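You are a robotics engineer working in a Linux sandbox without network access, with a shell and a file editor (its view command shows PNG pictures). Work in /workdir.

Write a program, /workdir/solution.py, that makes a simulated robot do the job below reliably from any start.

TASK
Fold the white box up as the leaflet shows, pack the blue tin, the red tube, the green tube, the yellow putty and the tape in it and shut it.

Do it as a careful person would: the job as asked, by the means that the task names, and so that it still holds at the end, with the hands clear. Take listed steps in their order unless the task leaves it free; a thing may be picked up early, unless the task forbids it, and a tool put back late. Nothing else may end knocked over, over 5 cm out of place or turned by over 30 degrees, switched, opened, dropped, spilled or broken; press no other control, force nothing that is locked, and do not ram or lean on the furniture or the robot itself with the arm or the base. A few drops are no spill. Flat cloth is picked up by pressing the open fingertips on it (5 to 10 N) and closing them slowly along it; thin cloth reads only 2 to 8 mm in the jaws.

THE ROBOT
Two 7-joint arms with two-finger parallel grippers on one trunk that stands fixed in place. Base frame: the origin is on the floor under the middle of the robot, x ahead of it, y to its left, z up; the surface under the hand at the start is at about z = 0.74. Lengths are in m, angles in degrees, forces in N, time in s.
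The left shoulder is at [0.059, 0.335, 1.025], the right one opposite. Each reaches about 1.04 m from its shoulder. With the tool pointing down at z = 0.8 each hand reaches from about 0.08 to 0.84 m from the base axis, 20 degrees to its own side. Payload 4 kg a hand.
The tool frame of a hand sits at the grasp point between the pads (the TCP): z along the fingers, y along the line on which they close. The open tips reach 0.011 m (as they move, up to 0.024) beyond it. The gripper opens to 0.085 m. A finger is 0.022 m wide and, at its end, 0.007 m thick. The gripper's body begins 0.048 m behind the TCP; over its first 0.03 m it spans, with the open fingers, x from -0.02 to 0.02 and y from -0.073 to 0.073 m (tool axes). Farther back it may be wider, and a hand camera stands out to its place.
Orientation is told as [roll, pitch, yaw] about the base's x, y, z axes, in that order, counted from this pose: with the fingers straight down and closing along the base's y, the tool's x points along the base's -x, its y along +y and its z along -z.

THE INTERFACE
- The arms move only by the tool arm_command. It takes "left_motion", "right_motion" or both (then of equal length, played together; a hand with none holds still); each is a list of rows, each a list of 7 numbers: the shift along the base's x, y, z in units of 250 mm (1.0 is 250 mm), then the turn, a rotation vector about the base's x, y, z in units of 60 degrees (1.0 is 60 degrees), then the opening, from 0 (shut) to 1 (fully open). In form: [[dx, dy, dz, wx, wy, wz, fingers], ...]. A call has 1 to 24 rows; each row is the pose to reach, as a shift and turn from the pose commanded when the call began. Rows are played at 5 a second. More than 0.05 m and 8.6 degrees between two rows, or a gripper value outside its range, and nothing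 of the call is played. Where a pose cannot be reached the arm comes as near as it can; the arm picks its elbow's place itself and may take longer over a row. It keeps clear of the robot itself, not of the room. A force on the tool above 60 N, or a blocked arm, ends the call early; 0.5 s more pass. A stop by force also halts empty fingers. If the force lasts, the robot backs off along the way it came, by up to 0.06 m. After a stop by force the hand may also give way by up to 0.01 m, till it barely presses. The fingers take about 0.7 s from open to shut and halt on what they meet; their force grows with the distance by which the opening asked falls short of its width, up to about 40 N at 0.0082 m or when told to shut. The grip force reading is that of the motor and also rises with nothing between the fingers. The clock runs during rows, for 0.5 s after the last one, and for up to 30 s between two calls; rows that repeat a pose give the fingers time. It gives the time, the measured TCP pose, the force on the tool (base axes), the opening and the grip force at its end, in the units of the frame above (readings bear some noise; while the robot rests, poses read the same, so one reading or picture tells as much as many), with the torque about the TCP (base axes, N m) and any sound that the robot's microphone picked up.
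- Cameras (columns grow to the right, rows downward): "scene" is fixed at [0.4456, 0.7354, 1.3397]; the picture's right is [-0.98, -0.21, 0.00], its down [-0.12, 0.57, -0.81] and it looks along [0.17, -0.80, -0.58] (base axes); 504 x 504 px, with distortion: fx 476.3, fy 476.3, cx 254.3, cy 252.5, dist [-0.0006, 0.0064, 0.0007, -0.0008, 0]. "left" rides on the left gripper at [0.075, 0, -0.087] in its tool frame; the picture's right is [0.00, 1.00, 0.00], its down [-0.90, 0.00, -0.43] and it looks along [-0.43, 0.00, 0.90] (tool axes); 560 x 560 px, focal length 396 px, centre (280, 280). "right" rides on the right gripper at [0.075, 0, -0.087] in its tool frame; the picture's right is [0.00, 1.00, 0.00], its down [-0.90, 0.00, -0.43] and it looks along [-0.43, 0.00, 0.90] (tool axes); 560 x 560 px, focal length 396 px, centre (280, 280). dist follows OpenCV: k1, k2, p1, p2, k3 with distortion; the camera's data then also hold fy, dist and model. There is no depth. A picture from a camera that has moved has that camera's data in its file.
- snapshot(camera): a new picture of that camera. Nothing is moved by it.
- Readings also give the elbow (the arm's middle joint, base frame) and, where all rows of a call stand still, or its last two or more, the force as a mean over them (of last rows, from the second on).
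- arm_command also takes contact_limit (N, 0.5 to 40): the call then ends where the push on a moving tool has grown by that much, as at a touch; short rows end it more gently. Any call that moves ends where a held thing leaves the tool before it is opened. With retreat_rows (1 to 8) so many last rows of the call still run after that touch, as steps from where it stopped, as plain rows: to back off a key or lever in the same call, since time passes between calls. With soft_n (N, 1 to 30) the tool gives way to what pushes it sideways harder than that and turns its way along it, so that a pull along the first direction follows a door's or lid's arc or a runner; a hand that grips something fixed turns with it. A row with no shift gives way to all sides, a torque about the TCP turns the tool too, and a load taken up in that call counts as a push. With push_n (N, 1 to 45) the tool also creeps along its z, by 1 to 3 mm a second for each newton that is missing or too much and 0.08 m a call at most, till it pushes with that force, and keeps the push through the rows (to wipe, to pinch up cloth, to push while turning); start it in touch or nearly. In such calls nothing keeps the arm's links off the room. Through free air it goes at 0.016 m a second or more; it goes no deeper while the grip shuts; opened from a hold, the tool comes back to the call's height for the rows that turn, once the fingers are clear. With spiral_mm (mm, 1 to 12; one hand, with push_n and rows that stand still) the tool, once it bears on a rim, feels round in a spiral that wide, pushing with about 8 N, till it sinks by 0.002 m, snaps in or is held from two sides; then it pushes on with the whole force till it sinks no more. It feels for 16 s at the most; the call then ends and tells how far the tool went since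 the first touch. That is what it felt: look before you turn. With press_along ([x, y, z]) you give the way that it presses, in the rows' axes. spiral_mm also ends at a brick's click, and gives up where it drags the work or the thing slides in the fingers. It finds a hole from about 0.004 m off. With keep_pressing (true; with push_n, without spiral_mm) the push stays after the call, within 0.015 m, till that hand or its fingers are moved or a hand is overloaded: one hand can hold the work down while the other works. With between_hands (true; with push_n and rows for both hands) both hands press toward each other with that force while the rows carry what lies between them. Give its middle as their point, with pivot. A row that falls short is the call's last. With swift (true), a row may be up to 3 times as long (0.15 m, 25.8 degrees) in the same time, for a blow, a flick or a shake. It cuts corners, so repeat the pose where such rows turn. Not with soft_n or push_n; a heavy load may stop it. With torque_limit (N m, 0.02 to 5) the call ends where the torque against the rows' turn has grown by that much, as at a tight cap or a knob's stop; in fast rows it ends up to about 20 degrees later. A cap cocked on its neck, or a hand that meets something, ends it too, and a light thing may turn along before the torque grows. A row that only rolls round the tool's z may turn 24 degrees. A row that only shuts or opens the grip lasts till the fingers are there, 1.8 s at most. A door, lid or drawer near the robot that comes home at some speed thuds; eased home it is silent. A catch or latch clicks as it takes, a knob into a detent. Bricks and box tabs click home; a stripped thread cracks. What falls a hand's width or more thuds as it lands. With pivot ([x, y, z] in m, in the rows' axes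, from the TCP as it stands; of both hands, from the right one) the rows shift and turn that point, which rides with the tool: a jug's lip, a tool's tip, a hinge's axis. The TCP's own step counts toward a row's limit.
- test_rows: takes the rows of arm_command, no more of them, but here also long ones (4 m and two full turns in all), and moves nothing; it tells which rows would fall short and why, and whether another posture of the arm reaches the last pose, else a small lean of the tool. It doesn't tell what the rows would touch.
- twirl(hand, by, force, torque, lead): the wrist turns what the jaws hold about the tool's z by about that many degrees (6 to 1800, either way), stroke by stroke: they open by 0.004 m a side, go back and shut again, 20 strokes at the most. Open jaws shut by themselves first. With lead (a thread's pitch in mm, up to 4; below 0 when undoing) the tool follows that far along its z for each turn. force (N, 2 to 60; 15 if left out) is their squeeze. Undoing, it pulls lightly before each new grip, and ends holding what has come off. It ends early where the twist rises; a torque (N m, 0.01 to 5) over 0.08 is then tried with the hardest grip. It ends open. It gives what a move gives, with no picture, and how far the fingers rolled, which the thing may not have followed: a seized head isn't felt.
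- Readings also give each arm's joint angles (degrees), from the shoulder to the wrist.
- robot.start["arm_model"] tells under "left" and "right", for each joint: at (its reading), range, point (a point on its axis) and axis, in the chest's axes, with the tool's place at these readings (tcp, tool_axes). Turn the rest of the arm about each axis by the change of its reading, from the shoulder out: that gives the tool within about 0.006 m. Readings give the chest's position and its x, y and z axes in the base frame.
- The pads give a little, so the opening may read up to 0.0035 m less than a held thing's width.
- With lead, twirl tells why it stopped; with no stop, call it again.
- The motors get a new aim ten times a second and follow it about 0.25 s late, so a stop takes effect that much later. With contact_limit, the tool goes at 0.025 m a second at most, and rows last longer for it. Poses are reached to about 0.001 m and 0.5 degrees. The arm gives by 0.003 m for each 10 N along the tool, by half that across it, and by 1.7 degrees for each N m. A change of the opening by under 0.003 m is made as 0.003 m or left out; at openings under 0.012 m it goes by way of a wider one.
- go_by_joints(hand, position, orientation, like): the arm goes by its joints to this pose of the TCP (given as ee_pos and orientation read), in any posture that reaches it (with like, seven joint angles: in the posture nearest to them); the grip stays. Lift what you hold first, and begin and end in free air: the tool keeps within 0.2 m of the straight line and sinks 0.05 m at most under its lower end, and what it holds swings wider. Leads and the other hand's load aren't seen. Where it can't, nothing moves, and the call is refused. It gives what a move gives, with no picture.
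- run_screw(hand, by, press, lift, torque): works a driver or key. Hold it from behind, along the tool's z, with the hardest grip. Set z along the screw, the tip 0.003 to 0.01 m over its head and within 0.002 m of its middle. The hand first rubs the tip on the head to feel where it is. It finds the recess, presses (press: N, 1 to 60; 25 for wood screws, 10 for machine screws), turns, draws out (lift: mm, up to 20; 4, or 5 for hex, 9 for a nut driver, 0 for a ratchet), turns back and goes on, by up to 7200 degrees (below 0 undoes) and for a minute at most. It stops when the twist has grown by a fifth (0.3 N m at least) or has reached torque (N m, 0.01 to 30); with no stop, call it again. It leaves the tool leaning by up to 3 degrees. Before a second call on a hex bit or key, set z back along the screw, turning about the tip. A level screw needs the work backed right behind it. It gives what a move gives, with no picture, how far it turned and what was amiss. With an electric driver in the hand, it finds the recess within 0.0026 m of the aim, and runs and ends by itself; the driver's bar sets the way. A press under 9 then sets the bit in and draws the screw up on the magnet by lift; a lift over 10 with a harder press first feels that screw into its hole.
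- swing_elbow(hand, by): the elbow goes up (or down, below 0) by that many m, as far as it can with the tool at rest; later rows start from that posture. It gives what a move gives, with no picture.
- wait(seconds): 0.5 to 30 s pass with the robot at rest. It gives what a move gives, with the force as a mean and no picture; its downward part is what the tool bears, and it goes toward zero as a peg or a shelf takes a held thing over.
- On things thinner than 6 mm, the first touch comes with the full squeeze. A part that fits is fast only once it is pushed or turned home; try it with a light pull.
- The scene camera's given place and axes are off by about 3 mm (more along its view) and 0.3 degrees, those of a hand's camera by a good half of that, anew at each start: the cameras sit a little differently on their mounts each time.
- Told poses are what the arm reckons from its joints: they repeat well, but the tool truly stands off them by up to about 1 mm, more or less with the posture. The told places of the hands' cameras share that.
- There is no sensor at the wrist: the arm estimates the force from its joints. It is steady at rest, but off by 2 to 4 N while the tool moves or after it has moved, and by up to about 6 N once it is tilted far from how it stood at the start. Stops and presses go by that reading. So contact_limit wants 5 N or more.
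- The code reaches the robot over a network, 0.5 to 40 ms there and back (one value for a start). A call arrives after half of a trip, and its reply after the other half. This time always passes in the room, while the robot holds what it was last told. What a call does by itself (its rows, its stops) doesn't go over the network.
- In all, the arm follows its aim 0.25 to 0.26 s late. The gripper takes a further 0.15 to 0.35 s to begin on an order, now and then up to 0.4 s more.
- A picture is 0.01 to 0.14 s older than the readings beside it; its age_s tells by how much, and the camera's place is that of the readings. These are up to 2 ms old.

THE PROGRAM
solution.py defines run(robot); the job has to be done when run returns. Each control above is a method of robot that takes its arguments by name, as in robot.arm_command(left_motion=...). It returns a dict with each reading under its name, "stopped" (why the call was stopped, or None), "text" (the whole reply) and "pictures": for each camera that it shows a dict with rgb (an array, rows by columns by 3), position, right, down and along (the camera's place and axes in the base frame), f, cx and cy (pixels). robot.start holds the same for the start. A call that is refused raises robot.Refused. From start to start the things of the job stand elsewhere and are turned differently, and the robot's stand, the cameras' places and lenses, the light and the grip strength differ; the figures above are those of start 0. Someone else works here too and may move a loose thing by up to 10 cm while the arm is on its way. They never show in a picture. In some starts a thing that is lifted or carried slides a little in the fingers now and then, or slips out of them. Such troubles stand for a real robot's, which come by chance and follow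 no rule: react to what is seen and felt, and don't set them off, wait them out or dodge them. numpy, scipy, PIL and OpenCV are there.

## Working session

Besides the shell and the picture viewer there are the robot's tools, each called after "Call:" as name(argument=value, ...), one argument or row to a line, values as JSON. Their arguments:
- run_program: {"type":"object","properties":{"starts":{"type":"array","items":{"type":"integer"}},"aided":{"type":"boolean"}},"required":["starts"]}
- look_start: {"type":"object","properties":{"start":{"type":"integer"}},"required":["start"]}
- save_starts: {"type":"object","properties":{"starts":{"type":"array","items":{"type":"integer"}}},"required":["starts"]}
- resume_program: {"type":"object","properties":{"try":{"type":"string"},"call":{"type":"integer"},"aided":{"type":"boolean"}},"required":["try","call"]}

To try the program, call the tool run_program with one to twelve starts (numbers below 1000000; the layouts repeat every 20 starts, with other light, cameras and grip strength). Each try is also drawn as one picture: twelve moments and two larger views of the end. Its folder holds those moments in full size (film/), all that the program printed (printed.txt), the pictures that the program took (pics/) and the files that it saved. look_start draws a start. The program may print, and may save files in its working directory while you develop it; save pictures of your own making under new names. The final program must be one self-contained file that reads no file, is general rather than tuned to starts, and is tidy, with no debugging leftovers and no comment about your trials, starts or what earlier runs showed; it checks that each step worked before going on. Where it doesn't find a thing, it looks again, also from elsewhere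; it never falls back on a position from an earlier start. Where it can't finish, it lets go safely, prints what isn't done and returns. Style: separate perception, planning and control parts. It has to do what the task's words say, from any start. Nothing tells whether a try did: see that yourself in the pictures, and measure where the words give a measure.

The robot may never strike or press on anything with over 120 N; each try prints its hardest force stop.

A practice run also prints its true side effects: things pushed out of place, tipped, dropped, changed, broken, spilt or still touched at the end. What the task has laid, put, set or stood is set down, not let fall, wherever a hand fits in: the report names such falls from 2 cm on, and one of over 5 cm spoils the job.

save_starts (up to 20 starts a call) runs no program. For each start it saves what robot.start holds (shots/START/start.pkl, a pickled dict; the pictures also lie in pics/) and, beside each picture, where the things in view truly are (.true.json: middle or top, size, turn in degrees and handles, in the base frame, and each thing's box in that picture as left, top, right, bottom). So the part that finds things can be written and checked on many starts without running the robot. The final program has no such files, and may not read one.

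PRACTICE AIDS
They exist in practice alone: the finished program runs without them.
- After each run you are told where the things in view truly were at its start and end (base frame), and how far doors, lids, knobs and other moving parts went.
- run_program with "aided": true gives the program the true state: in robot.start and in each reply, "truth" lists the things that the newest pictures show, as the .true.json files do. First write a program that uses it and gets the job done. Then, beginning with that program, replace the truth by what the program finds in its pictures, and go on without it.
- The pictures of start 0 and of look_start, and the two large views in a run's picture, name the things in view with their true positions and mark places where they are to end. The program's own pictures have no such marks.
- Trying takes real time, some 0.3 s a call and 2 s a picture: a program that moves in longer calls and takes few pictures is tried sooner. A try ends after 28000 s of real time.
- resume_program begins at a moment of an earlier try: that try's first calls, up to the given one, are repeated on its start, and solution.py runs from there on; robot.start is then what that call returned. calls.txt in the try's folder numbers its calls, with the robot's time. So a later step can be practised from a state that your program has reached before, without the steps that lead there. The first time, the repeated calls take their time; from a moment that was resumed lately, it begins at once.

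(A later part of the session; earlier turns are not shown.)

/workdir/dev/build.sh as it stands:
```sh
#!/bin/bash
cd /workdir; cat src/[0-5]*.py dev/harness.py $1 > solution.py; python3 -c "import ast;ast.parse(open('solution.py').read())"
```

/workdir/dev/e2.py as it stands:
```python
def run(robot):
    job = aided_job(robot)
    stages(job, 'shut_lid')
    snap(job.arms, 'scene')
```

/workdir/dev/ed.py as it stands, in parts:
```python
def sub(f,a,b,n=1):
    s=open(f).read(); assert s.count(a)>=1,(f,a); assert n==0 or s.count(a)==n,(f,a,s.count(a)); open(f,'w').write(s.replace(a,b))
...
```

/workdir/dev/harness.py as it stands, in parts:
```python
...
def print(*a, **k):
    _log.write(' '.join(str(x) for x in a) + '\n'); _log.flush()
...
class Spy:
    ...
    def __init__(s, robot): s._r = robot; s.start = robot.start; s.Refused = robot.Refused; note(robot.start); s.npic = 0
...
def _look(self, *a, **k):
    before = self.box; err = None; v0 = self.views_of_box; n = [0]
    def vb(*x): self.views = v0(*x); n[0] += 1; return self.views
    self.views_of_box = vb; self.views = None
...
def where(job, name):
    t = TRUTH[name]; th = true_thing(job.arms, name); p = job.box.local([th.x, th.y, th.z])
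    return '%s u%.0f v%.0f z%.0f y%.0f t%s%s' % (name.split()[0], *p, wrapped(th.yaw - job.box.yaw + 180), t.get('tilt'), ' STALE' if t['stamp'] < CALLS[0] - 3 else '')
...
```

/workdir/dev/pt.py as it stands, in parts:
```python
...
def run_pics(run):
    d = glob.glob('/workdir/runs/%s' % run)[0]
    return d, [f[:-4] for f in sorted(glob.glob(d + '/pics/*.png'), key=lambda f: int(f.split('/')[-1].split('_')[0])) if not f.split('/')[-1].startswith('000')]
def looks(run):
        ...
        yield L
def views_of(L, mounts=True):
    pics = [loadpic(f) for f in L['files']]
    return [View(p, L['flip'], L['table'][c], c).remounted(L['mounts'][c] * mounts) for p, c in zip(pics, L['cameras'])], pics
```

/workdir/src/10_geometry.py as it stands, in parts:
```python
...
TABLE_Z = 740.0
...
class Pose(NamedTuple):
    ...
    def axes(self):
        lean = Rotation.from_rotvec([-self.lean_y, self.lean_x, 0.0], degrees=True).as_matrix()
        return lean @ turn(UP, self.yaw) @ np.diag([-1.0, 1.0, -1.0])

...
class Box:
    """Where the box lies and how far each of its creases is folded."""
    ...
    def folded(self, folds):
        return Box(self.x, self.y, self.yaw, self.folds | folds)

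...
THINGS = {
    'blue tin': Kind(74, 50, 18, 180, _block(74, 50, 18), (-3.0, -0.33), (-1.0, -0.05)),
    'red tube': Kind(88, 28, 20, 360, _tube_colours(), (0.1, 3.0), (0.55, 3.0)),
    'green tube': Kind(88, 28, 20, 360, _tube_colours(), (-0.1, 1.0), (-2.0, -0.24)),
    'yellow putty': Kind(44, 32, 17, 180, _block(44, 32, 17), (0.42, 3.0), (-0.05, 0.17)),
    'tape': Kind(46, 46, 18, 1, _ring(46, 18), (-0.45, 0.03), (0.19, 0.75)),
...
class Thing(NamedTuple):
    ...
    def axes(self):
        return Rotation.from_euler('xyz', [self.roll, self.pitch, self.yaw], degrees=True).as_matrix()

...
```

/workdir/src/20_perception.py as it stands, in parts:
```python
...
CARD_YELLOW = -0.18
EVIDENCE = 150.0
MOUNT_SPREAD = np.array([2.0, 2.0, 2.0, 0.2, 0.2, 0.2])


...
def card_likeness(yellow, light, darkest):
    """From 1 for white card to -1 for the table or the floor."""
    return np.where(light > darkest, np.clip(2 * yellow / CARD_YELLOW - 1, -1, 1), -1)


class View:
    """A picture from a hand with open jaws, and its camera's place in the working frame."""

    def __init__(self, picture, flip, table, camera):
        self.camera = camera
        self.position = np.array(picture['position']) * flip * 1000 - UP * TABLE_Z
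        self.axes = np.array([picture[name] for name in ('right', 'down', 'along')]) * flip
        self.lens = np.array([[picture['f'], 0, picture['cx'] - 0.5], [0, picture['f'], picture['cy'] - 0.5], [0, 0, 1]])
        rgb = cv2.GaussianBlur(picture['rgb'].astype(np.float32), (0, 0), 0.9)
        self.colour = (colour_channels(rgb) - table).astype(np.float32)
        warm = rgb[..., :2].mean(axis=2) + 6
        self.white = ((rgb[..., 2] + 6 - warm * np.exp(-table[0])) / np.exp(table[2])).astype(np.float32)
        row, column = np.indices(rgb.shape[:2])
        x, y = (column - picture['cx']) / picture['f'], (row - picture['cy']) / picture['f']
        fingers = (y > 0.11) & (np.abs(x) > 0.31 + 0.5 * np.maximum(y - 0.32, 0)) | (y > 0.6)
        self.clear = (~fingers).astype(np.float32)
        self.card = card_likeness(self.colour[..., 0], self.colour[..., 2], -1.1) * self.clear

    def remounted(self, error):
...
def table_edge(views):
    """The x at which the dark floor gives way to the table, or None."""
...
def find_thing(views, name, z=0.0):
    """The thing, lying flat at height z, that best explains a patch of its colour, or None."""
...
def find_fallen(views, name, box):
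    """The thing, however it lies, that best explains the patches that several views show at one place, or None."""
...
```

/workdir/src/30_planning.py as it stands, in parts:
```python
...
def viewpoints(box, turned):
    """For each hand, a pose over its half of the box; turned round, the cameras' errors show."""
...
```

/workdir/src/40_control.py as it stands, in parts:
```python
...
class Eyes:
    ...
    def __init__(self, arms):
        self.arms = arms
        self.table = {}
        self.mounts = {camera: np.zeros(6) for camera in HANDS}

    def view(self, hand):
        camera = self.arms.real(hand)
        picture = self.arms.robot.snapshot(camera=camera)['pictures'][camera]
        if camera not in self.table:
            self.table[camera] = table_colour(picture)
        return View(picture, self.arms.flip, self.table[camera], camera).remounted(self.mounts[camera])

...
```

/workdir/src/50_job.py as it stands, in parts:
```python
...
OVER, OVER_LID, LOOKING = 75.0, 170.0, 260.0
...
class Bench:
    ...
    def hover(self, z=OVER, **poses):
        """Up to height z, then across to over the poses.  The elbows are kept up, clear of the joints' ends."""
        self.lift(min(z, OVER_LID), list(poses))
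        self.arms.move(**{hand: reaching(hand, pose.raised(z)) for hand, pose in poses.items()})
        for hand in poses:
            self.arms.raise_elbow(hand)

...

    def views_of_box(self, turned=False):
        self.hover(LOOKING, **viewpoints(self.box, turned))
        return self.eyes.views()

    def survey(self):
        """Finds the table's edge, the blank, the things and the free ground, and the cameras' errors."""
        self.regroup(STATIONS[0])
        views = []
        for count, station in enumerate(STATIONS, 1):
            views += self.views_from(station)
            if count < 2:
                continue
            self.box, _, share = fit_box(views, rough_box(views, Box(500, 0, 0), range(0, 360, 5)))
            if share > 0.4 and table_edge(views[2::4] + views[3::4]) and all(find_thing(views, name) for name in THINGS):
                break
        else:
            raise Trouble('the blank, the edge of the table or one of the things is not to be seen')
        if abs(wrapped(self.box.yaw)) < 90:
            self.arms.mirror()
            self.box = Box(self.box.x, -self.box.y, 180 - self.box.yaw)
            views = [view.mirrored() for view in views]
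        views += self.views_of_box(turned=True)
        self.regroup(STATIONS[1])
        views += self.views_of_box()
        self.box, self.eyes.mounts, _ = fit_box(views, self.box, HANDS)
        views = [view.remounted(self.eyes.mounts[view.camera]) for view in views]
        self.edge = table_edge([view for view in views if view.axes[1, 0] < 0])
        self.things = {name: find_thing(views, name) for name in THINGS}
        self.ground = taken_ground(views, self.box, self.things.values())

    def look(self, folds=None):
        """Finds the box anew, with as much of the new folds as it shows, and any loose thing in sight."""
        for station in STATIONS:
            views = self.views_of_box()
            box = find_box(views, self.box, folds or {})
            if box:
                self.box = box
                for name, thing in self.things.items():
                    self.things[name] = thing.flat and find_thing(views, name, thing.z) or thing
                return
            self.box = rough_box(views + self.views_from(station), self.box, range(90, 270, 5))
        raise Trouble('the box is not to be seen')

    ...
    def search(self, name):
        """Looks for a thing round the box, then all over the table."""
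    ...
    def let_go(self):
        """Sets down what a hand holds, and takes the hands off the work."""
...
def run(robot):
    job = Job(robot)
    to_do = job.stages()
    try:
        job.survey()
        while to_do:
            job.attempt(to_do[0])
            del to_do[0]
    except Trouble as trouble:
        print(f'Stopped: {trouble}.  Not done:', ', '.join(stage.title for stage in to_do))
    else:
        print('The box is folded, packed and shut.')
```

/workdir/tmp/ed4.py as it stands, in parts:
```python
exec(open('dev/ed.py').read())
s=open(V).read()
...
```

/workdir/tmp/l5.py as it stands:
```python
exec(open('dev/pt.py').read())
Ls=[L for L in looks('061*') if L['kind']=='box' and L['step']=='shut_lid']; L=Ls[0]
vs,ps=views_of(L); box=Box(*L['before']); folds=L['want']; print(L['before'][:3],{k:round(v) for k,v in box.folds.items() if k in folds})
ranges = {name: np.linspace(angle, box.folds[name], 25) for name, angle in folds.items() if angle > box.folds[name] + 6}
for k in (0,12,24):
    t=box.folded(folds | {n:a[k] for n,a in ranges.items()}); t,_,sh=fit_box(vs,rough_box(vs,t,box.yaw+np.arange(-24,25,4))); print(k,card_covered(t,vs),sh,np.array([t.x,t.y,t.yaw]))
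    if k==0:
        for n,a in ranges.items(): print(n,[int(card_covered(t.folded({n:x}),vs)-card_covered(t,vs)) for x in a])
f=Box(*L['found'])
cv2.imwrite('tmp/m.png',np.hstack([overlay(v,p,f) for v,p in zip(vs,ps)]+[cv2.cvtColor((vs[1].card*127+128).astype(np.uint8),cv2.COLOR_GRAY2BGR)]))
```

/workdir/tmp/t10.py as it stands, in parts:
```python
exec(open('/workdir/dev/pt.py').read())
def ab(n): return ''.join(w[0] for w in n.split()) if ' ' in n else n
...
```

```bash
cd /workdir && cat > tmp/ed1.py <<'EOF'
exec(open('dev/ed.py').read())
sub(V, "def __init__(self, picture, flip, table, camera):", "def __init__(self, picture, flip, table, camera, edge):")
sub(V, """        self.card = card_likeness(self.colour[..., 0], self.colour[..., 2], -1.1) * self.clear
""", """        rays = np.dstack([x, y, np.ones_like(x)]) @ self.axes
        off_table = self.position[0] - self.position[2] * rays[..., 0] / rays[..., 2] < edge
        card = card_likeness(self.colour[..., 0], self.colour[..., 2], -1.1) * self.clear
        # Beside the table, dim grey may as well be the robot's foot as shaded card.
        self.card = np.where(off_table & (self.colour[..., 2] < -0.55), np.minimum(card, 0), card)
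""")
sub(C, """        self.table = {}
""", """        self.table = {}
        self.edge = 0.0
""")
sub(C, "self.table[camera], camera).remounted", "self.table[camera], camera, self.edge).remounted")
sub(J, """        self.edge = table_edge([view for view in views if view.axes[1, 0] < 0])
""", """        self.edge = self.eyes.edge = table_edge([view for view in views if view.axes[1, 0] < 0])
""")
sub(J, """    def views_of_box(self, turned=False):
        self.hover(LOOKING, **viewpoints(self.box, turned))
""", """    def views_of_box(self, folds=None, turned=False):
        self.hover(LOOKING, **viewpoints(self.box.folded(folds or {}), turned))
""")
sub(J, """            views = self.views_of_box()
            box = find_box""", """            views = self.views_of_box(folds)
            box = find_box""")
EOF
cat dev/ed.py; python3 tmp/ed1.py
python3 - <<'EOF'
import re
s=open('/workdir/dev/pt.py').read()
s=s.replace("return [View(p, L['flip'], L['table'][c], c).remounted", "return [View(p, L['flip'], L['table'][c], c, edge_of(L)).remounted")
s=s.replace("def views_of(", "EDGES=dict(enumerate([400,350,250,400,350,300,300,400,400,250,250,350,400,400,300,400,300,350,400,300]))\ndef edge_of(L): return EDGES[int(re.search(r'start(\\d+)', L['run']).group(1)) % 20]\ndef views_of(")
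open('/workdir/dev/pt.py','w').write(s)
EOF
ls runs | tail -8; python3 tmp/l5.py; sed -n 150,260p dev/harness.py
```

```text
def sub(f,a,b,n=1):
    s=open(f).read(); assert s.count(a)>=1,(f,a); assert n==0 or s.count(a)==n,(f,a,s.count(a)); open(f,'w').write(s.replace(a,b))
J,P,C,V,G,H,HEAD='src/50_job.py','src/30_planning.py','src/40_control.py','src/20_perception.py','src/10_geometry.py','dev/harness.py','src/00_head.py'
059_start140
059_start142
059_start146
059_start149
059_start151
059_start155
060_start140
061_start140
(np.float64(509.0889437558923), np.float64(85.72568476549615), np.float64(181.30201334138084)) {'back wall': 8, 'lid': 0, 'flap': 54}
0 42985.84 0.5348189415041783 [506.5  86.4 181.4]
back wall [0, -602, -1351, -1970, -2537, -3103, -4166, -5157, -6155, -7127, -8311, -9546, -10790, -12188, -13301, -14401, -15148, -15722, -15885, -15735, -15701, -15862, -16613, -19360, -22084]
lid [0, -9, -147, -191, -217, -220, -226, -54, -12, -80, -179, -242, -211, -413, -640, -1050, -1414, -2129, -3269, -4069, -4632, -6275, -9562, -13436, -16993]
flap [0, 0, 0, 0, 0, 0, 0, 0, 0, 0, 0, 0, 0, 0, 0, 0, 0, 0, 0, 0, 87, 185, 207, 116, 22]
12 32265.324 0.34185303514376997 [505.4 121.8 180.7]
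24 11438.58 0.26200873362445415 [502.3 321.3 181.2]
    t = true_thing(job.arms, th.name)
    return '%.0f %.0f %.0f z%.0f err %.1f %.1f %.0f' % (t.x, t.y, t.yaw, t.z, th.x - t.x, th.y - t.y, 0 if th.name == 'tape' else wrapped(th.yaw - t.yaw, 360 if 'tube' in th.name else 180))
def where(job, name):
    t = TRUTH[name]; th = true_thing(job.arms, name); p = job.box.local([th.x, th.y, th.z])
    return '%s u%.0f v%.0f z%.0f y%.0f t%s%s' % (name.split()[0], *p, wrapped(th.yaw - job.box.yaw + 180), t.get('tilt'), ' STALE' if t['stamp'] < CALLS[0] - 3 else '')
_close0 = Carrying.look_closely
def _close(self, hand, pose, name):
    n = self.arms.robot.npic; _close0(self, hand, pose, name)
    if self.arms.robot.npic == n + 1: print('    close', hand, name, thing_err(self, self.things[name]))
Carrying.look_closely = _close
_round0 = Bench.views_round
def _round(self, x, y):
    views = _round0(self, x, y); record(self, 'round', views, name=NAME[0], box=bx(self.box)); return views
Bench.views_round = _round; NAME = [None]
_exam0 = Bench.examine
def _exam(self, name):
    n = self.arms.robot.npic; NAME[0] = name
    try: _exam0(self, name)
    finally: NAME[0] = None
    th = self.things[name]; tilt = np.degrees(np.arccos(min(abs(th.axes[2, 2]), 1)))
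    if name in TRUTH: print('    EXAM', where(self, name), '| err', (th.placed(UP * th.kind.height / 2) - true_thing(self.arms, name)[1:3].__add__((true_thing(self.arms, name).z,))).round(), 't%.0f' % tilt, 'p%d' % (self.arms.robot.npic - n))
    else: print('    EXAM', name, np.array(th[1:]), 'p%d' % (self.arms.robot.npic - n))
Bench.examine = _exam
_rake0 = Carrying.rake
def _rake(self, name):
    p = plan_rake(self.things[name], self.relief_round(name))
    if p: print('    RAKE', p[0][0].upper(), self.box.local(p[1].tip).round(), '>', self.box.local(p[2].tip)[:2].round(), 'call', CALLS[0])
    _rake0(self, name)
Carrying.rake = _rake
_afresh0 = Bench.start_afresh
def _afresh(self, folds=None):
    import sys
    e = sys.exc_info()[1]
    if e and not getattr(e, 'told', 0) and str(e) != 'drop': print('  MISHAP', str(e)[:90], 'call', CALLS[0], self.box.local(self.arms.aim[self.arms.carrying].tip).round() if self.arms.carrying else '')
    _afresh0(self, folds)
Bench.start_afresh = _afresh
_survey0 = Bench.survey
def _survey(self):
    _survey0(self); b = self.box
    if TRUTH: t = true_box(self.arms); print('  survey flip', self.arms.flip[1], 'box', np.array(bx(t)[:3]), 'err', np.array([b.x - t.x, b.y - t.y, wrapped(b.yaw - t.yaw)]), 'edge %.1f' % self.edge)
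    print('   ', ' | '.join(n[:1] + ' ' + thing_err(self, th) for n, th in self.things.items()))
Bench.survey = _survey
def save_state(job):
    STATES[CALLS[0]] = dict(flip=job.arms.flip, aim={h: tuple(p) for h, p in job.arms.aim.items()}, table=job.eyes.table, mounts=job.eyes.mounts, box=job.box and bx(job.box), edge=job.edge,
                            ground=None if job.ground is None else np.packbits(job.ground), things={n: t and tuple(t) for n, t in job.things.items()}, truth=copy.deepcopy(TRUTH))
    _pickle.dump(STATES, open('states.pkl', 'wb'))
def restore(robot, st):
    job = Job(Spy(robot)); a = job.arms; a.flip = st['flip']; a.aim = {h: Pose(*p) for h, p in st['aim'].items()}
    job.eyes.table, job.eyes.mounts, job.box, job.edge = st['table'], st['mounts'], Box(*st['box']), st['edge']
    job.ground = np.unpackbits(st['ground']).reshape(MAP_SIZE[::-1].astype(int)); job.things = {n: Thing(*t) for n, t in st['things'].items()}
    for n, t in st['truth'].items(): TRUTH.setdefault(n, t)
    return job
class Stop(BaseException): pass
def _wrap(cls, n, state=True):
    f = getattr(cls, n)
    def g(self, *a, **k):
        if n == OPT['stop']: raise Stop
        if state: print('==', n, *[x for x in a if isinstance(x, str)], 'call', CALLS[0]); STEP[0] = n; save_state(self)
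        try: return f(self, *a, **k)
        except Trouble as e:
            if not getattr(e, 'told', 0) and str(e) != 'drop': e.told = 1; print('  TROUBLE in', n, ':', str(e)[:300], 'call', CALLS[0], '' if n == 'pack' else {h: np.array(p) for h, p in self.arms.aim.items()}); snap(self.arms, 'scene')
            raise
    setattr(cls, n, g)
for _n in 'loosen_wing loosen_far_side loosen_flap loosen_inner_wall fold_sides fold_ears roll_front tuck_front shift_tray fold_back fold_lid_flaps pack check_packing shut_lid'.split(): _wrap(Job, _n)
for _n in 'survey slide_to_edge clear_zone let_go'.split(): _wrap(Job, _n, False)
_pick0 = Carrying.pick
def _pick(self, c):
    print('    carry', c.thing.name, c.grip.hand, 'turn', c.grip.turn, 'lean', np.array(c.grip.lean), 'gap', c.gap, 'to', np.array(c.goal[1:4]), 'call', CALLS[0], '' if c.goal.z else 'park'); _pick0(self, c); print('    width %.1f' % self.arms.width(c.grip.hand))
Carrying.pick = _pick
_run0 = run
def run(robot):
    t0 = _time.time()
    try: _run0(Spy(robot))
    except Stop: pass
    _pickle.dump(JLOG, open('jlog.pkl', 'wb'))
    print('== end call', CALLS[0], 'real %.0f cpu %.0f' % (_time.time() - t0, _time.process_time()))
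def verbose(job, names=None):
    """logs the truth after every move"""
    a = job.arms; m0 = a.move
    def move(*x, **k):
        m0(*x, **k); b = true_box(a)
        print('   ', ' '.join('%s%s F%s w%.0f' % (h[0].upper(), b.local(a.measured(h).tip).round(1), (turn(UP, -b.yaw) @ a.force(h)).round(), a.width(h)) for h in HANDS).replace('. ', ' ').replace('.]', ']').replace('  ', ' ').replace('  ', ' '),
              ' '.join('%s=%.0f' % (_abbr(n), v) for n, v in b.folds.items() if (n in names if names else abs(v) > 0.9)), 'box %.1f %.1f %.1f/%g' % (b.x, b.y, b.yaw, b.tilt))
    a.move = move
def rest_of(job, first):
    st = job.stages(); k = next(i for i, s in enumerate(st) if first in s.title)
    try:
        for s in st[k:]: job.attempt(s)
    except Trouble as e: print('STOPPED', s.title, e)
    except Stop: pass
    print('== end call', CALLS[0])
FRONT = ['front wall', 'wall top', 'inner wall']
def joints(job, hand='right'):
    m0 = job.arms.move
    def mv(*a, **k):
        try: m0(*a, **k)
        finally:
            if hand in k: print('      j', np.array(job.arms._reading(hand, 'joint angles')).round(), job.arms._reading(hand, 'elbow') * 1000, job.arms.reply['clock'])
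    job.arms.move = mv
```

View /workdir/tmp/m.png

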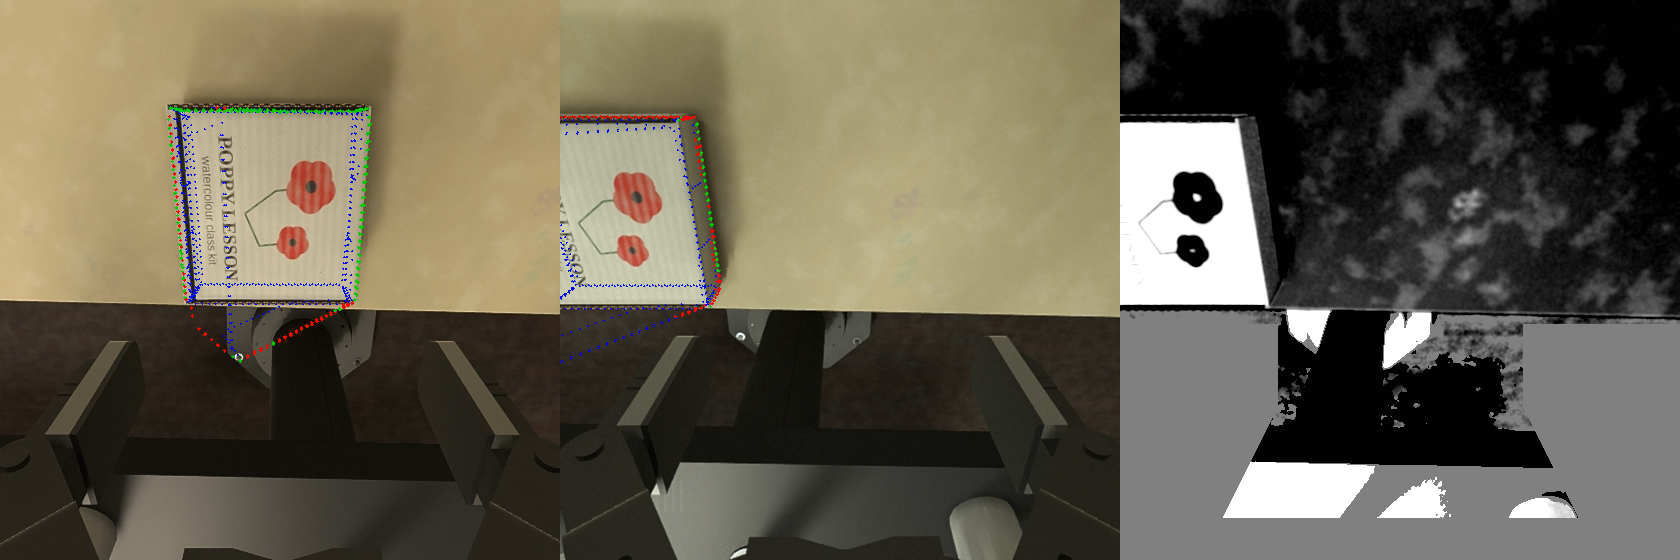

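```bash
cd /workdir && tail -22 runs/061_start140/log.txt | cut -c1-260; python3 - <<'EOF'
exec(open('dev/pt.py').read())
Ls=[L for L in looks('061*')]
for L in Ls[-6:]: print(L['kind'],L['step'],L['calls'],L['cameras'],[f.split('/')[-1] for f in L['files']], L.get('want'))
d,files=run_pics('061*'); print([f.split('/')[-1] for f in files[-12:]], len(files))
EOF
```

```text
    width 43.6
  DROP [-55.   8.  61.] -> tape u-53 v3 z20 y-16 t25 call 289
  look true 110 83 181.1/0 err [ 0.8  1.7 -0. ]  t=1336
    EXAM tape u-53 v3 z20 y-16 t25 | err [-0.  1.  1.] t26 p3
    RAKE L [-55.   9.  37.] > [-47. -20.] call 312
  look true 110 83 181.0/0 err [0.6 1.6 0.1]  t=1374
    EXAM tape u-51 v-1 z19 y-18 t24 | err [0. 1. 2.] t24 p3
    RAKE L [-51.   6.  37.] > [-52. -24.] call 336
  look true 110 83 181.1/0 err [ 0.5  1.6 -0.1]  t=1409
    EXAM tape u-52 v-20 z11 y-23 t0 | err [ 0.  1. -2.] t0 p3
    EXAM tape u-52 v-20 z11 y-23 t0 | err [ 0.  1. -2.] t0 p3
    carry tape left turn 180 lean [0. 0.] gap 5 to [555.4 106.7   1.1] call 374 
    width 42.3
    close left tape 554 108 -21 z11 err -0.8 -0.7 0
== check_packing call 385
  look true 110 84 181.6/0 err [ 0.7  1.8 -0.3]  t=1478
== shut_lid call 403
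  SHORT {'LID': 46}
  look true 110 87 181.5/0 err [-1.7 -0.  -0.1] BACK=88 LID=92(46) FLAP=88 t=1553
== shut_lid call 431
  look true 110 89 181.5/0 err [-2.5 -0.1 -0.1] BACK=87 LID=93 FLAP=87 t=1605
== end call 458
round pack [62, 63, 64] ['left', 'left', 'left'] ['872_left', '875_left', '878_left'] None
round pack [66, 67, 68] ['left', 'left', 'left'] ['886_left', '889_left', '892_left'] None
box check_packing [70, 71] ['left', 'right'] ['910_left', '911_right'] {}
round check_packing [72, 73, 74] ['left', 'left', 'left'] ['916_left', '919_left', '922_left'] None
box shut_lid [75, 76] ['left', 'right'] ['950_left', '951_right'] {'back wall': 88, 'lid': 92, 'flap': 88}
box shut_lid [77, 78] ['left', 'right'] ['977_left', '978_right'] {'back wall': 88, 'lid': 92, 'flap': 88}
['889_left', '892_left', '904_left', '910_left', '911_right', '916_left', '919_left', '922_left', '950_left', '951_right', '977_left', '978_right'] 80
```

```bash
cd /workdir && cat >> tmp/l5.py <<'EOF'
for v in vs:
    print(v.position, [ (v.colour[r,c].round(2).tolist(), round(float(v.card[r,c]),1)) for r,c in ((325,185),(330,285),(340,365),(330,245),(490,180),(400,200))])
print(edge_of(L))
EOF
python3 tmp/l5.py | tail -3; grep -n "off_table" src/20_perception.py; ls -la tmp/m.png
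```

```text
[575.9  78.7 374.6] [([-0.03999999910593033, 0.07999999821186066, -1.0499999523162842], -0.6), ([-0.05999999865889549, -0.019999999552965164, -1.7799999713897705], -1.0), ([-0.23000000417232513, -0.07000000029802322, -0.4300000071525574], 1.0), ([-0.23000000417232513, -0.07000000029802322, -0.47999998927116394], 1.0), ([-0.23999999463558197, -0.07000000029802322, -0.05000000074505806], 1.0), ([0.009999999776482582, 0.12999999523162842, -1.2999999523162842], -1.0)]
[ 613.2 -110.1  370. ] [([-0.2199999988079071, -0.07000000029802322, -0.41999998688697815], 1.0), ([-0.23000000417232513, -0.07999999821186066, -0.4099999964237213], 1.0), ([-0.07000000029802322, 0.05000000074505806, -0.949999988079071], -0.2), ([-0.029999999329447746, -0.019999999552965164, -1.7000000476837158], -1.0), ([-0.25, -0.07000000029802322, 0.03999999910593033], 1.0), ([-0.07999999821186066, -0.009999999776482582, -1.559999942779541], -1.0)]
400
47:        off_table = self.position[0] - self.position[2] * rays[..., 0] / rays[..., 2] < edge
50:        self.card = np.where(off_table & (self.colour[..., 2] < -0.55), np.minimum(card, 0), card)
-rw-r--r-- 1 agent agent 920633 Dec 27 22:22 tmp/m.png
```

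```bash
cd /workdir && cat > tmp/l6.py <<'EOF'
exec(open('dev/pt.py').read())
ims=[]
for run in ('061*','059_start142','059_start149','059_start155'):
    Ls=[L for L in looks(run) if L['kind']=='box']; 
    for L in (Ls[-1],):
        vs,ps=views_of(L)
        for v,p in zip(vs,ps):
            plane=np.array([[0,-3,0],[-3,0,0],[600,600,-740]-v.position]).T
            ims.append(cv2.warpPerspective(p['rgb'][...,::-1], v.lens@v.axes@plane,(400,400),flags=cv2.WARP_INVERSE_MAP|cv2.INTER_LINEAR))
            cv2.circle(ims[-1],(200,200),int(260/3),(0,0,255))
cv2.imwrite('tmp/m.png',np.vstack([np.hstack(ims[:4]),np.hstack(ims[4:])]))
EOF
python3 tmp/l6.py
```

```text
(no output)
```

View /workdir/tmp/m.png

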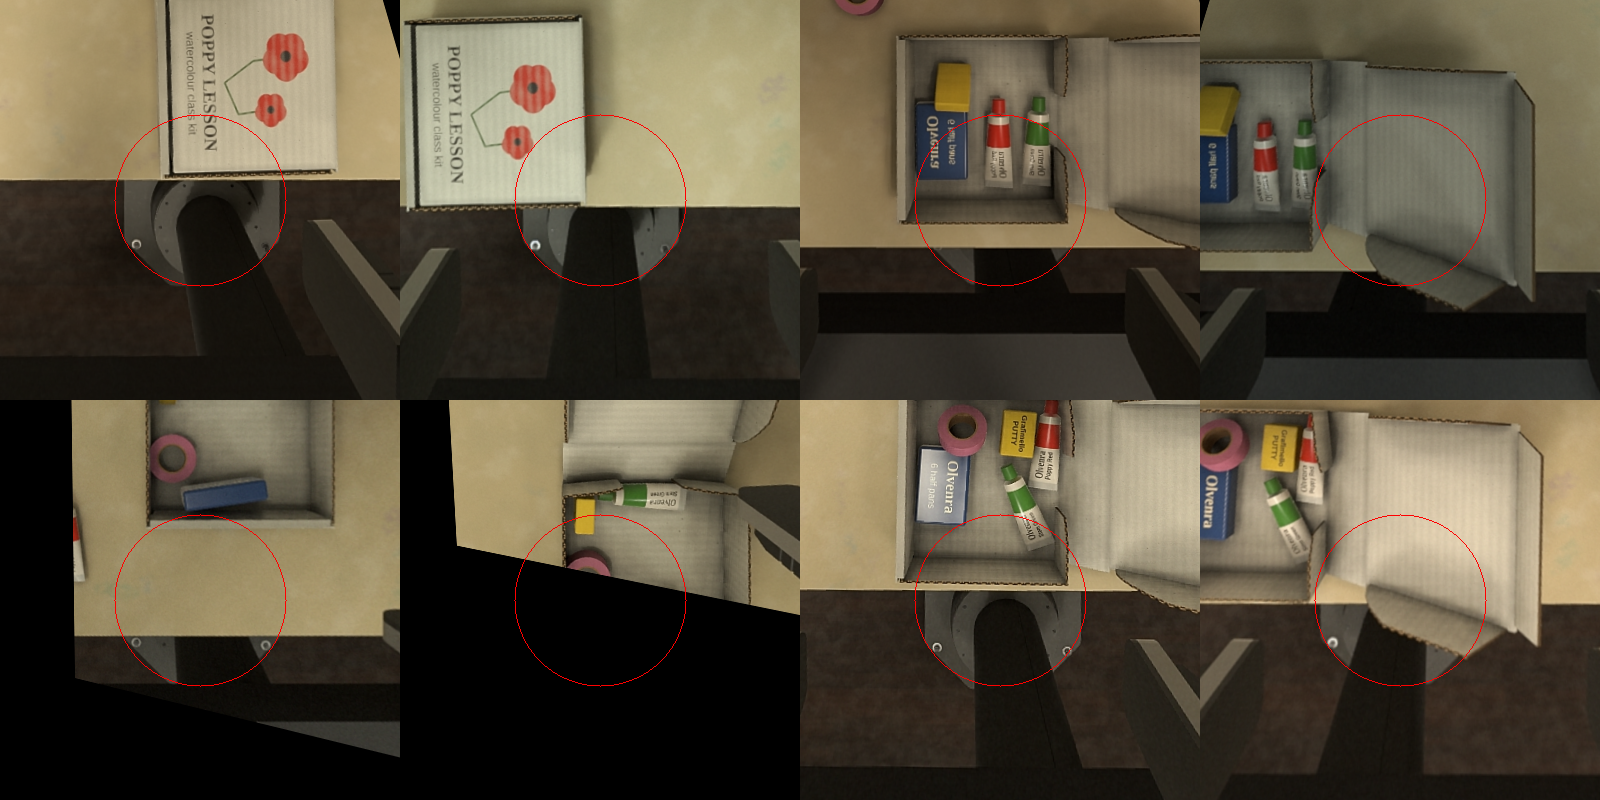

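```bash
cd /workdir && cat > tmp/ed1.py <<'EOF'
exec(open('dev/ed.py').read())
sub(V, """        off_table = self.position[0] - self.position[2] * rays[..., 0] / rays[..., 2] < edge
        card = card_likeness(self.colour[..., 0], self.colour[..., 2], -1.1) * self.clear
        # Beside the table, dim grey may as well be the robot's foot as shaded card.
        self.card = np.where(off_table & (self.colour[..., 2] < -0.55), np.minimum(card, 0), card)
""", """        top, floor = (self.position - rays / rays[..., 2:] * (self.position[2] + depth) for depth in (0, TABLE_Z))
        grey_foot = (top[..., 0] < edge) & (np.hypot(floor[..., 0], floor[..., 1]) < FOOT_RADIUS)
        card = card_likeness(self.colour[..., 0], self.colour[..., 2], -1.1) * self.clear
        self.card = np.where(grey_foot, np.minimum(card, 0), card)
""")
sub(V, "EVIDENCE = 150.0\n", "EVIDENCE = 150.0\nFOOT_RADIUS = 300.0\n")
EOF
python3 tmp/ed1.py; python3 tmp/l5.py | head -8; ls dev tmp/*.py
```

```text
(np.float64(509.0889437558923), np.float64(85.72568476549615), np.float64(181.30201334138084)) {'back wall': 8, 'lid': 0, 'flap': 54}
0 42985.84 0.5348189415041783 [506.5  86.4 181.4]
back wall [0, -602, -1352, -2010, -2636, -3278, -4447, -5584, -6736, -7767, -8954, -10145, -11277, -12472, -13438, -14411, -15118, -15641, -15959, -16118, -16276, -16386, -17124, -19865, -22608]
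lid [0, -9, -146, -249, -343, -446, -561, -551, -683, -975, -1312, -1493, -1656, -1991, -2310, -2763, -3098, -3610, -4276, -4724, -4898, -6886, -10527, -14401, -17957]
flap [0, 0, 0, 0, 0, 0, 0, 0, 0, 0, 0, 0, 0, 0, 0, 0, 0, 0, 0, 0, 87, 185, 207, 116, 22]
12 31300.117 0.34185303514376997 [505.4 121.8 180.7]
24 11436.723 0.26200873362445415 [502.3 321.3 181.2]
[575.9  78.7 374.6] [([-0.03999999910593033, 0.07999999821186066, -1.0499999523162842], -0.6), ([-0.05999999865889549, -0.019999999552965164, -1.7799999713897705], -1.0), ([-0.23000000417232513, -0.07000000029802322, -0.4300000071525574], 0.0), ([-0.23000000417232513, -0.07000000029802322, -0.47999998927116394], 0.0), ([-0.23999999463558197, -0.07000000029802322, -0.05000000074505806], 1.0), ([0.009999999776482582, 0.12999999523162842, -1.2999999523162842], -1.0)]
tmp/col.py
tmp/ed1.py
tmp/ed2.py
tmp/ed3.py
tmp/ed4.py
tmp/edge.py
tmp/l1.py
tmp/l2.py
tmp/l3.py
tmp/l4.py
tmp/l5.py
tmp/l6.py
tmp/plat.py
tmp/rect.py
tmp/s1.py
tmp/t.py
tmp/t1.py
tmp/t10.py
tmp/t2.py
tmp/t20.py
tmp/t21.py
tmp/t3.py
tmp/t4.py
tmp/t5.py
tmp/t6.py
tmp/t7.py
tmp/t8.py
tmp/t9.py
tmp/truth.py

dev:
build.sh
drop.py
dry.py
drystub.py
e0.py
e1.py
e2.py
e3.py
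e4.py
ed.py
harness.py
jl.py
jr.py
kin.py
lib.py
log.sh
logs.sh
m2.py
mk.py
mont.py
off.py
pt.py
stages.py
sum.py
sum2.py
vf.py
```

```bash
cd /workdir && cat > tmp/ed1.py <<'EOF'
exec(open('dev/ed.py').read())
sub(J, """        self.things = {name: find_thing(views, name) for name in THINGS}
        self.ground""", """        self.things = {name: find_thing(views, name) or self.search(name) for name in THINGS}
        self.ground""")
sub(J, """    except Trouble as trouble:
        print(f'Stopped""", """    except Exception as trouble:
        with suppress(Trouble):
            job.let_go()
        print(f'Stopped""")
sub(H, "def vb(*x): self.views = v0(*x)", "def vb(*x, **k): self.views = v0(*x, **k)")
EOF
python3 tmp/ed1.py; python3 - <<'EOF'
exec(open('dev/pt.py').read())
L=[L for L in looks('061*') if L['kind']=='box' and L['step']=='shut_lid'][0]
vs,ps=views_of(L); box=Box(*L['true'])
print([find_fallen(vs,n,box) for n in THINGS],[find_thing(vs,n) for n in THINGS])
EOF
cat dev/e0.py; dev/build.sh dev/e0.py; cat dev/sum.py dev/sum2.py
```

```text
[None, None, None, None, None] [None, None, None, None, None]

"""compact logs of the last run_program call (or of run N)"""
import sys, glob, re
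runs = sorted(glob.glob('/workdir/runs/*')); n = sys.argv[1] if len(sys.argv) > 1 else runs[-1].split('/')[-1][:3]
for d in runs:
    if not d.split('/')[-1].startswith(n): continue
    print('########', d.split('/')[-1]); out = ''
    for l in open(d + '/log.txt'):
        l = l.rstrip()
        m = re.match(r'== (.*?) ?call (\d+)(.*)', l)
        if m:
            name = m.group(1).replace('loosen_', 'l_').replace('fold_', '').replace('pack ', '').split()[0]
            out += ('\n' if name in ('sides', 'back', 'blue', 'check_packing') else ' ') + '[%s %s%s]' % (name, m.group(2), m.group(3)); continue
        m = re.match(r'  look true (\S+) (\S+) (\S+) err \[(.*?)\] (.*?) ?t=\d+', l)
        if m:
            e = max(abs(float(x)) for x in m.group(4).split()); step = out[out.rfind('['):]
            folds = m.group(5) if any(k in step for k in ('ears', 'back', 'flaps', 'shut', 'tuck')) else ' '.join(x for x in m.group(5).split() if '(' in x and not re.match(r'[NF][FB]E[=~]-?\d\(-6', x))
            out += ' ' + ('(%s,%s,%s)' % m.group(1, 2, 3) if 'l_wing' in step or 'shift' in step or 'shut' in step or not m.group(3).endswith('/0') else '.') + (' e[%s]' % ' '.join(m.group(4).split()) if e > 2.3 else '') + (' ' + folds if folds else ''); continue
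        if re.match(r'  look \[', l): out += ' .'; continue
        m = re.match(r'    close (\w+) (\w+)( \w+)? (-?\d+ -?\d+ -?\d+)( z\d+ err (\S+) (\S+) (\S+))? ?(.*)', l)
        if m:
            e = max(abs(float(m.group(6))), abs(float(m.group(7))), abs(float(m.group(8))) / 2) if m.group(5) else 0
            out += ' c' + (m.group(5) if e > 2.5 else '') + (m.group(9).replace('views ', 'x')); continue
        m = re.match(r'    carry (\w+)( \w+)? (left|right) turn (\d+) lean \[(.*?)\] gap (\d+) to \[(.*?)\] call (\d+)', l)
        if m:
            lean = [round(float(x)) for x in m.group(5).split()]
            out += ' %s%s' % (m.group(1)[0], m.group(3)[0].upper()) + (str(lean) if any(lean) else '') + ('g' + m.group(6) if m.group(6) != '12' else ''); continue
        if l.startswith('    width') or re.match(r'    b ', l): continue
        if 'held thing left' in l and 'TROUBLE' not in l: out += ' !left' + (' CLICK' if 'click' in l else ''); continue
        if l.strip().startswith('!! heard'): out += ' ' + l.strip()[10:].upper().replace(', ', '+'); continue
        if l.startswith('  survey'): out += l.strip(); continue
        out += '\n  ' + re.sub(r' +', ' ', l.strip()).replace('array', '').replace(' (the readings are from after the stop)', '').replace('; the commanded pose is now the measured one', '')[:260] + '\n'
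    print(re.sub(r'\n+', '\n', out.strip()))
    p = open(d + '/printed.txt').read().strip()
    if p: print(p[-600:])
"""compact log of the packing part"""
import sys, glob, re
runs = sorted(glob.glob('/workdir/runs/*')); ns = sys.argv[1:] or [runs[-1].split('/')[-1][:3]]
for d in runs:
    if not any(d.split('/')[-1].startswith(n) for n in ns): continue
    out = '#### ' + d.split('/')[-1]; on = False
    for l in open(d + '/log.txt'):
        l = re.sub(r' +', ' ', l.strip()).replace('. ', ' ').replace('.]', ']').replace('[ ', '[')
        if l.startswith('== pack') or l.startswith('== unpack'): on = True
        if not on:
            if re.match('TROUBLE|MISHAP|SHORT|!!|EXAM|RAKE', l) and 'heard' not in l and 'held thing' not in l: out += '\n ' + l[:150]
            continue
        m = re.match(r'== (\S+) ?(.*?) ?call (\d+)', l)
        if m: out += '\n[%s %s]' % ((m.group(2) or m.group(1)).split()[0], m.group(3)); continue
        m = re.match(r'close (\w+) (\w+)( \w+)? (-?\d+ -?\d+ -?\d+)( z\d+ err (\S+) (\S+) (\S+))?', l)
        if m:
            e = max(abs(float(m.group(6))), abs(float(m.group(7))), abs(float(m.group(8))) / 2) if m.group(5) else 0
            out += ' c' + (m.group(5) if e > 2.5 else ''); continue
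        m = re.match(r'carry (\w+)( \w+)? (left|right) turn (\d+) lean \[(.*?)\] gap (\d+) to \[(.*?)\] call (\d+)', l)
        if m:
            lean = [round(float(x)) for x in m.group(5).split()]
            out += ' %s%s' % (m.group(1)[0], m.group(3)[0].upper()) + (str(lean) if any(lean) else '') + ('g' + m.group(6) if m.group(6) != '12' else '') + ('PARK' if 'park' in l else ''); continue
        m = re.match(r'look( BAD \S+)? true (\S+) (\S+) (\S+) err \[(.*?)\] (.*?) ?t=\d+', l)
        if m:
            box = '(%s,%s,%s)' % (m.group(2), m.group(3), m.group(4).replace('/0', '')); e = max(abs(float(x)) for x in m.group(5).split())
            old = globals().get('last'); new = [float(x) for x in (m.group(2), m.group(3), m.group(4).split('/')[0])]; last = new
            out += (' ' + box if not old or max(abs(a - b) for a, b in zip(old, new)) > 2.5 else ' .') + (' e[%s]' % m.group(5) if e > 2.5 else '') + (' ' + m.group(6) if m.group(6) else ''); continue
        if l.startswith('width') or l.startswith('look [') or l in ('!! heard: a thud', '!! heard: thud'): continue
        m = re.match(r'EXAM (.*?) \| err \[(.*?)\] t(\d+) p(\d+)', l)
        if m:
            e = max(abs(float(x)) for x in m.group(2).split())
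            out += ' {%s%s ~%s%s}' % (m.group(1).split(' ', 1)[1], ' e[%s]' % m.group(2) if e > 2 else '', m.group(3), ' p' + m.group(4) if m.group(4) != '3' else ''); continue
        m = re.match(r'DROP (\[.*?\]) -> .* call (\d+)', l)
        if m: out += ' DROP@' + m.group(2); continue
        out += ' <' + l.replace(' (the readings are from after the stop)', '').replace('; the commanded pose is now the measured one', '')[:150] + '>'
    print(out); last = None
    p = open(d + '/printed.txt').read().strip()
    if p: print(p[-700:])
```

```bash
cd /workdir && (cat dev/drop.py; echo "OPT['cap']=1500") > dev/e2.py && dev/build.sh dev/e2.py
```

```text
(no output)
```

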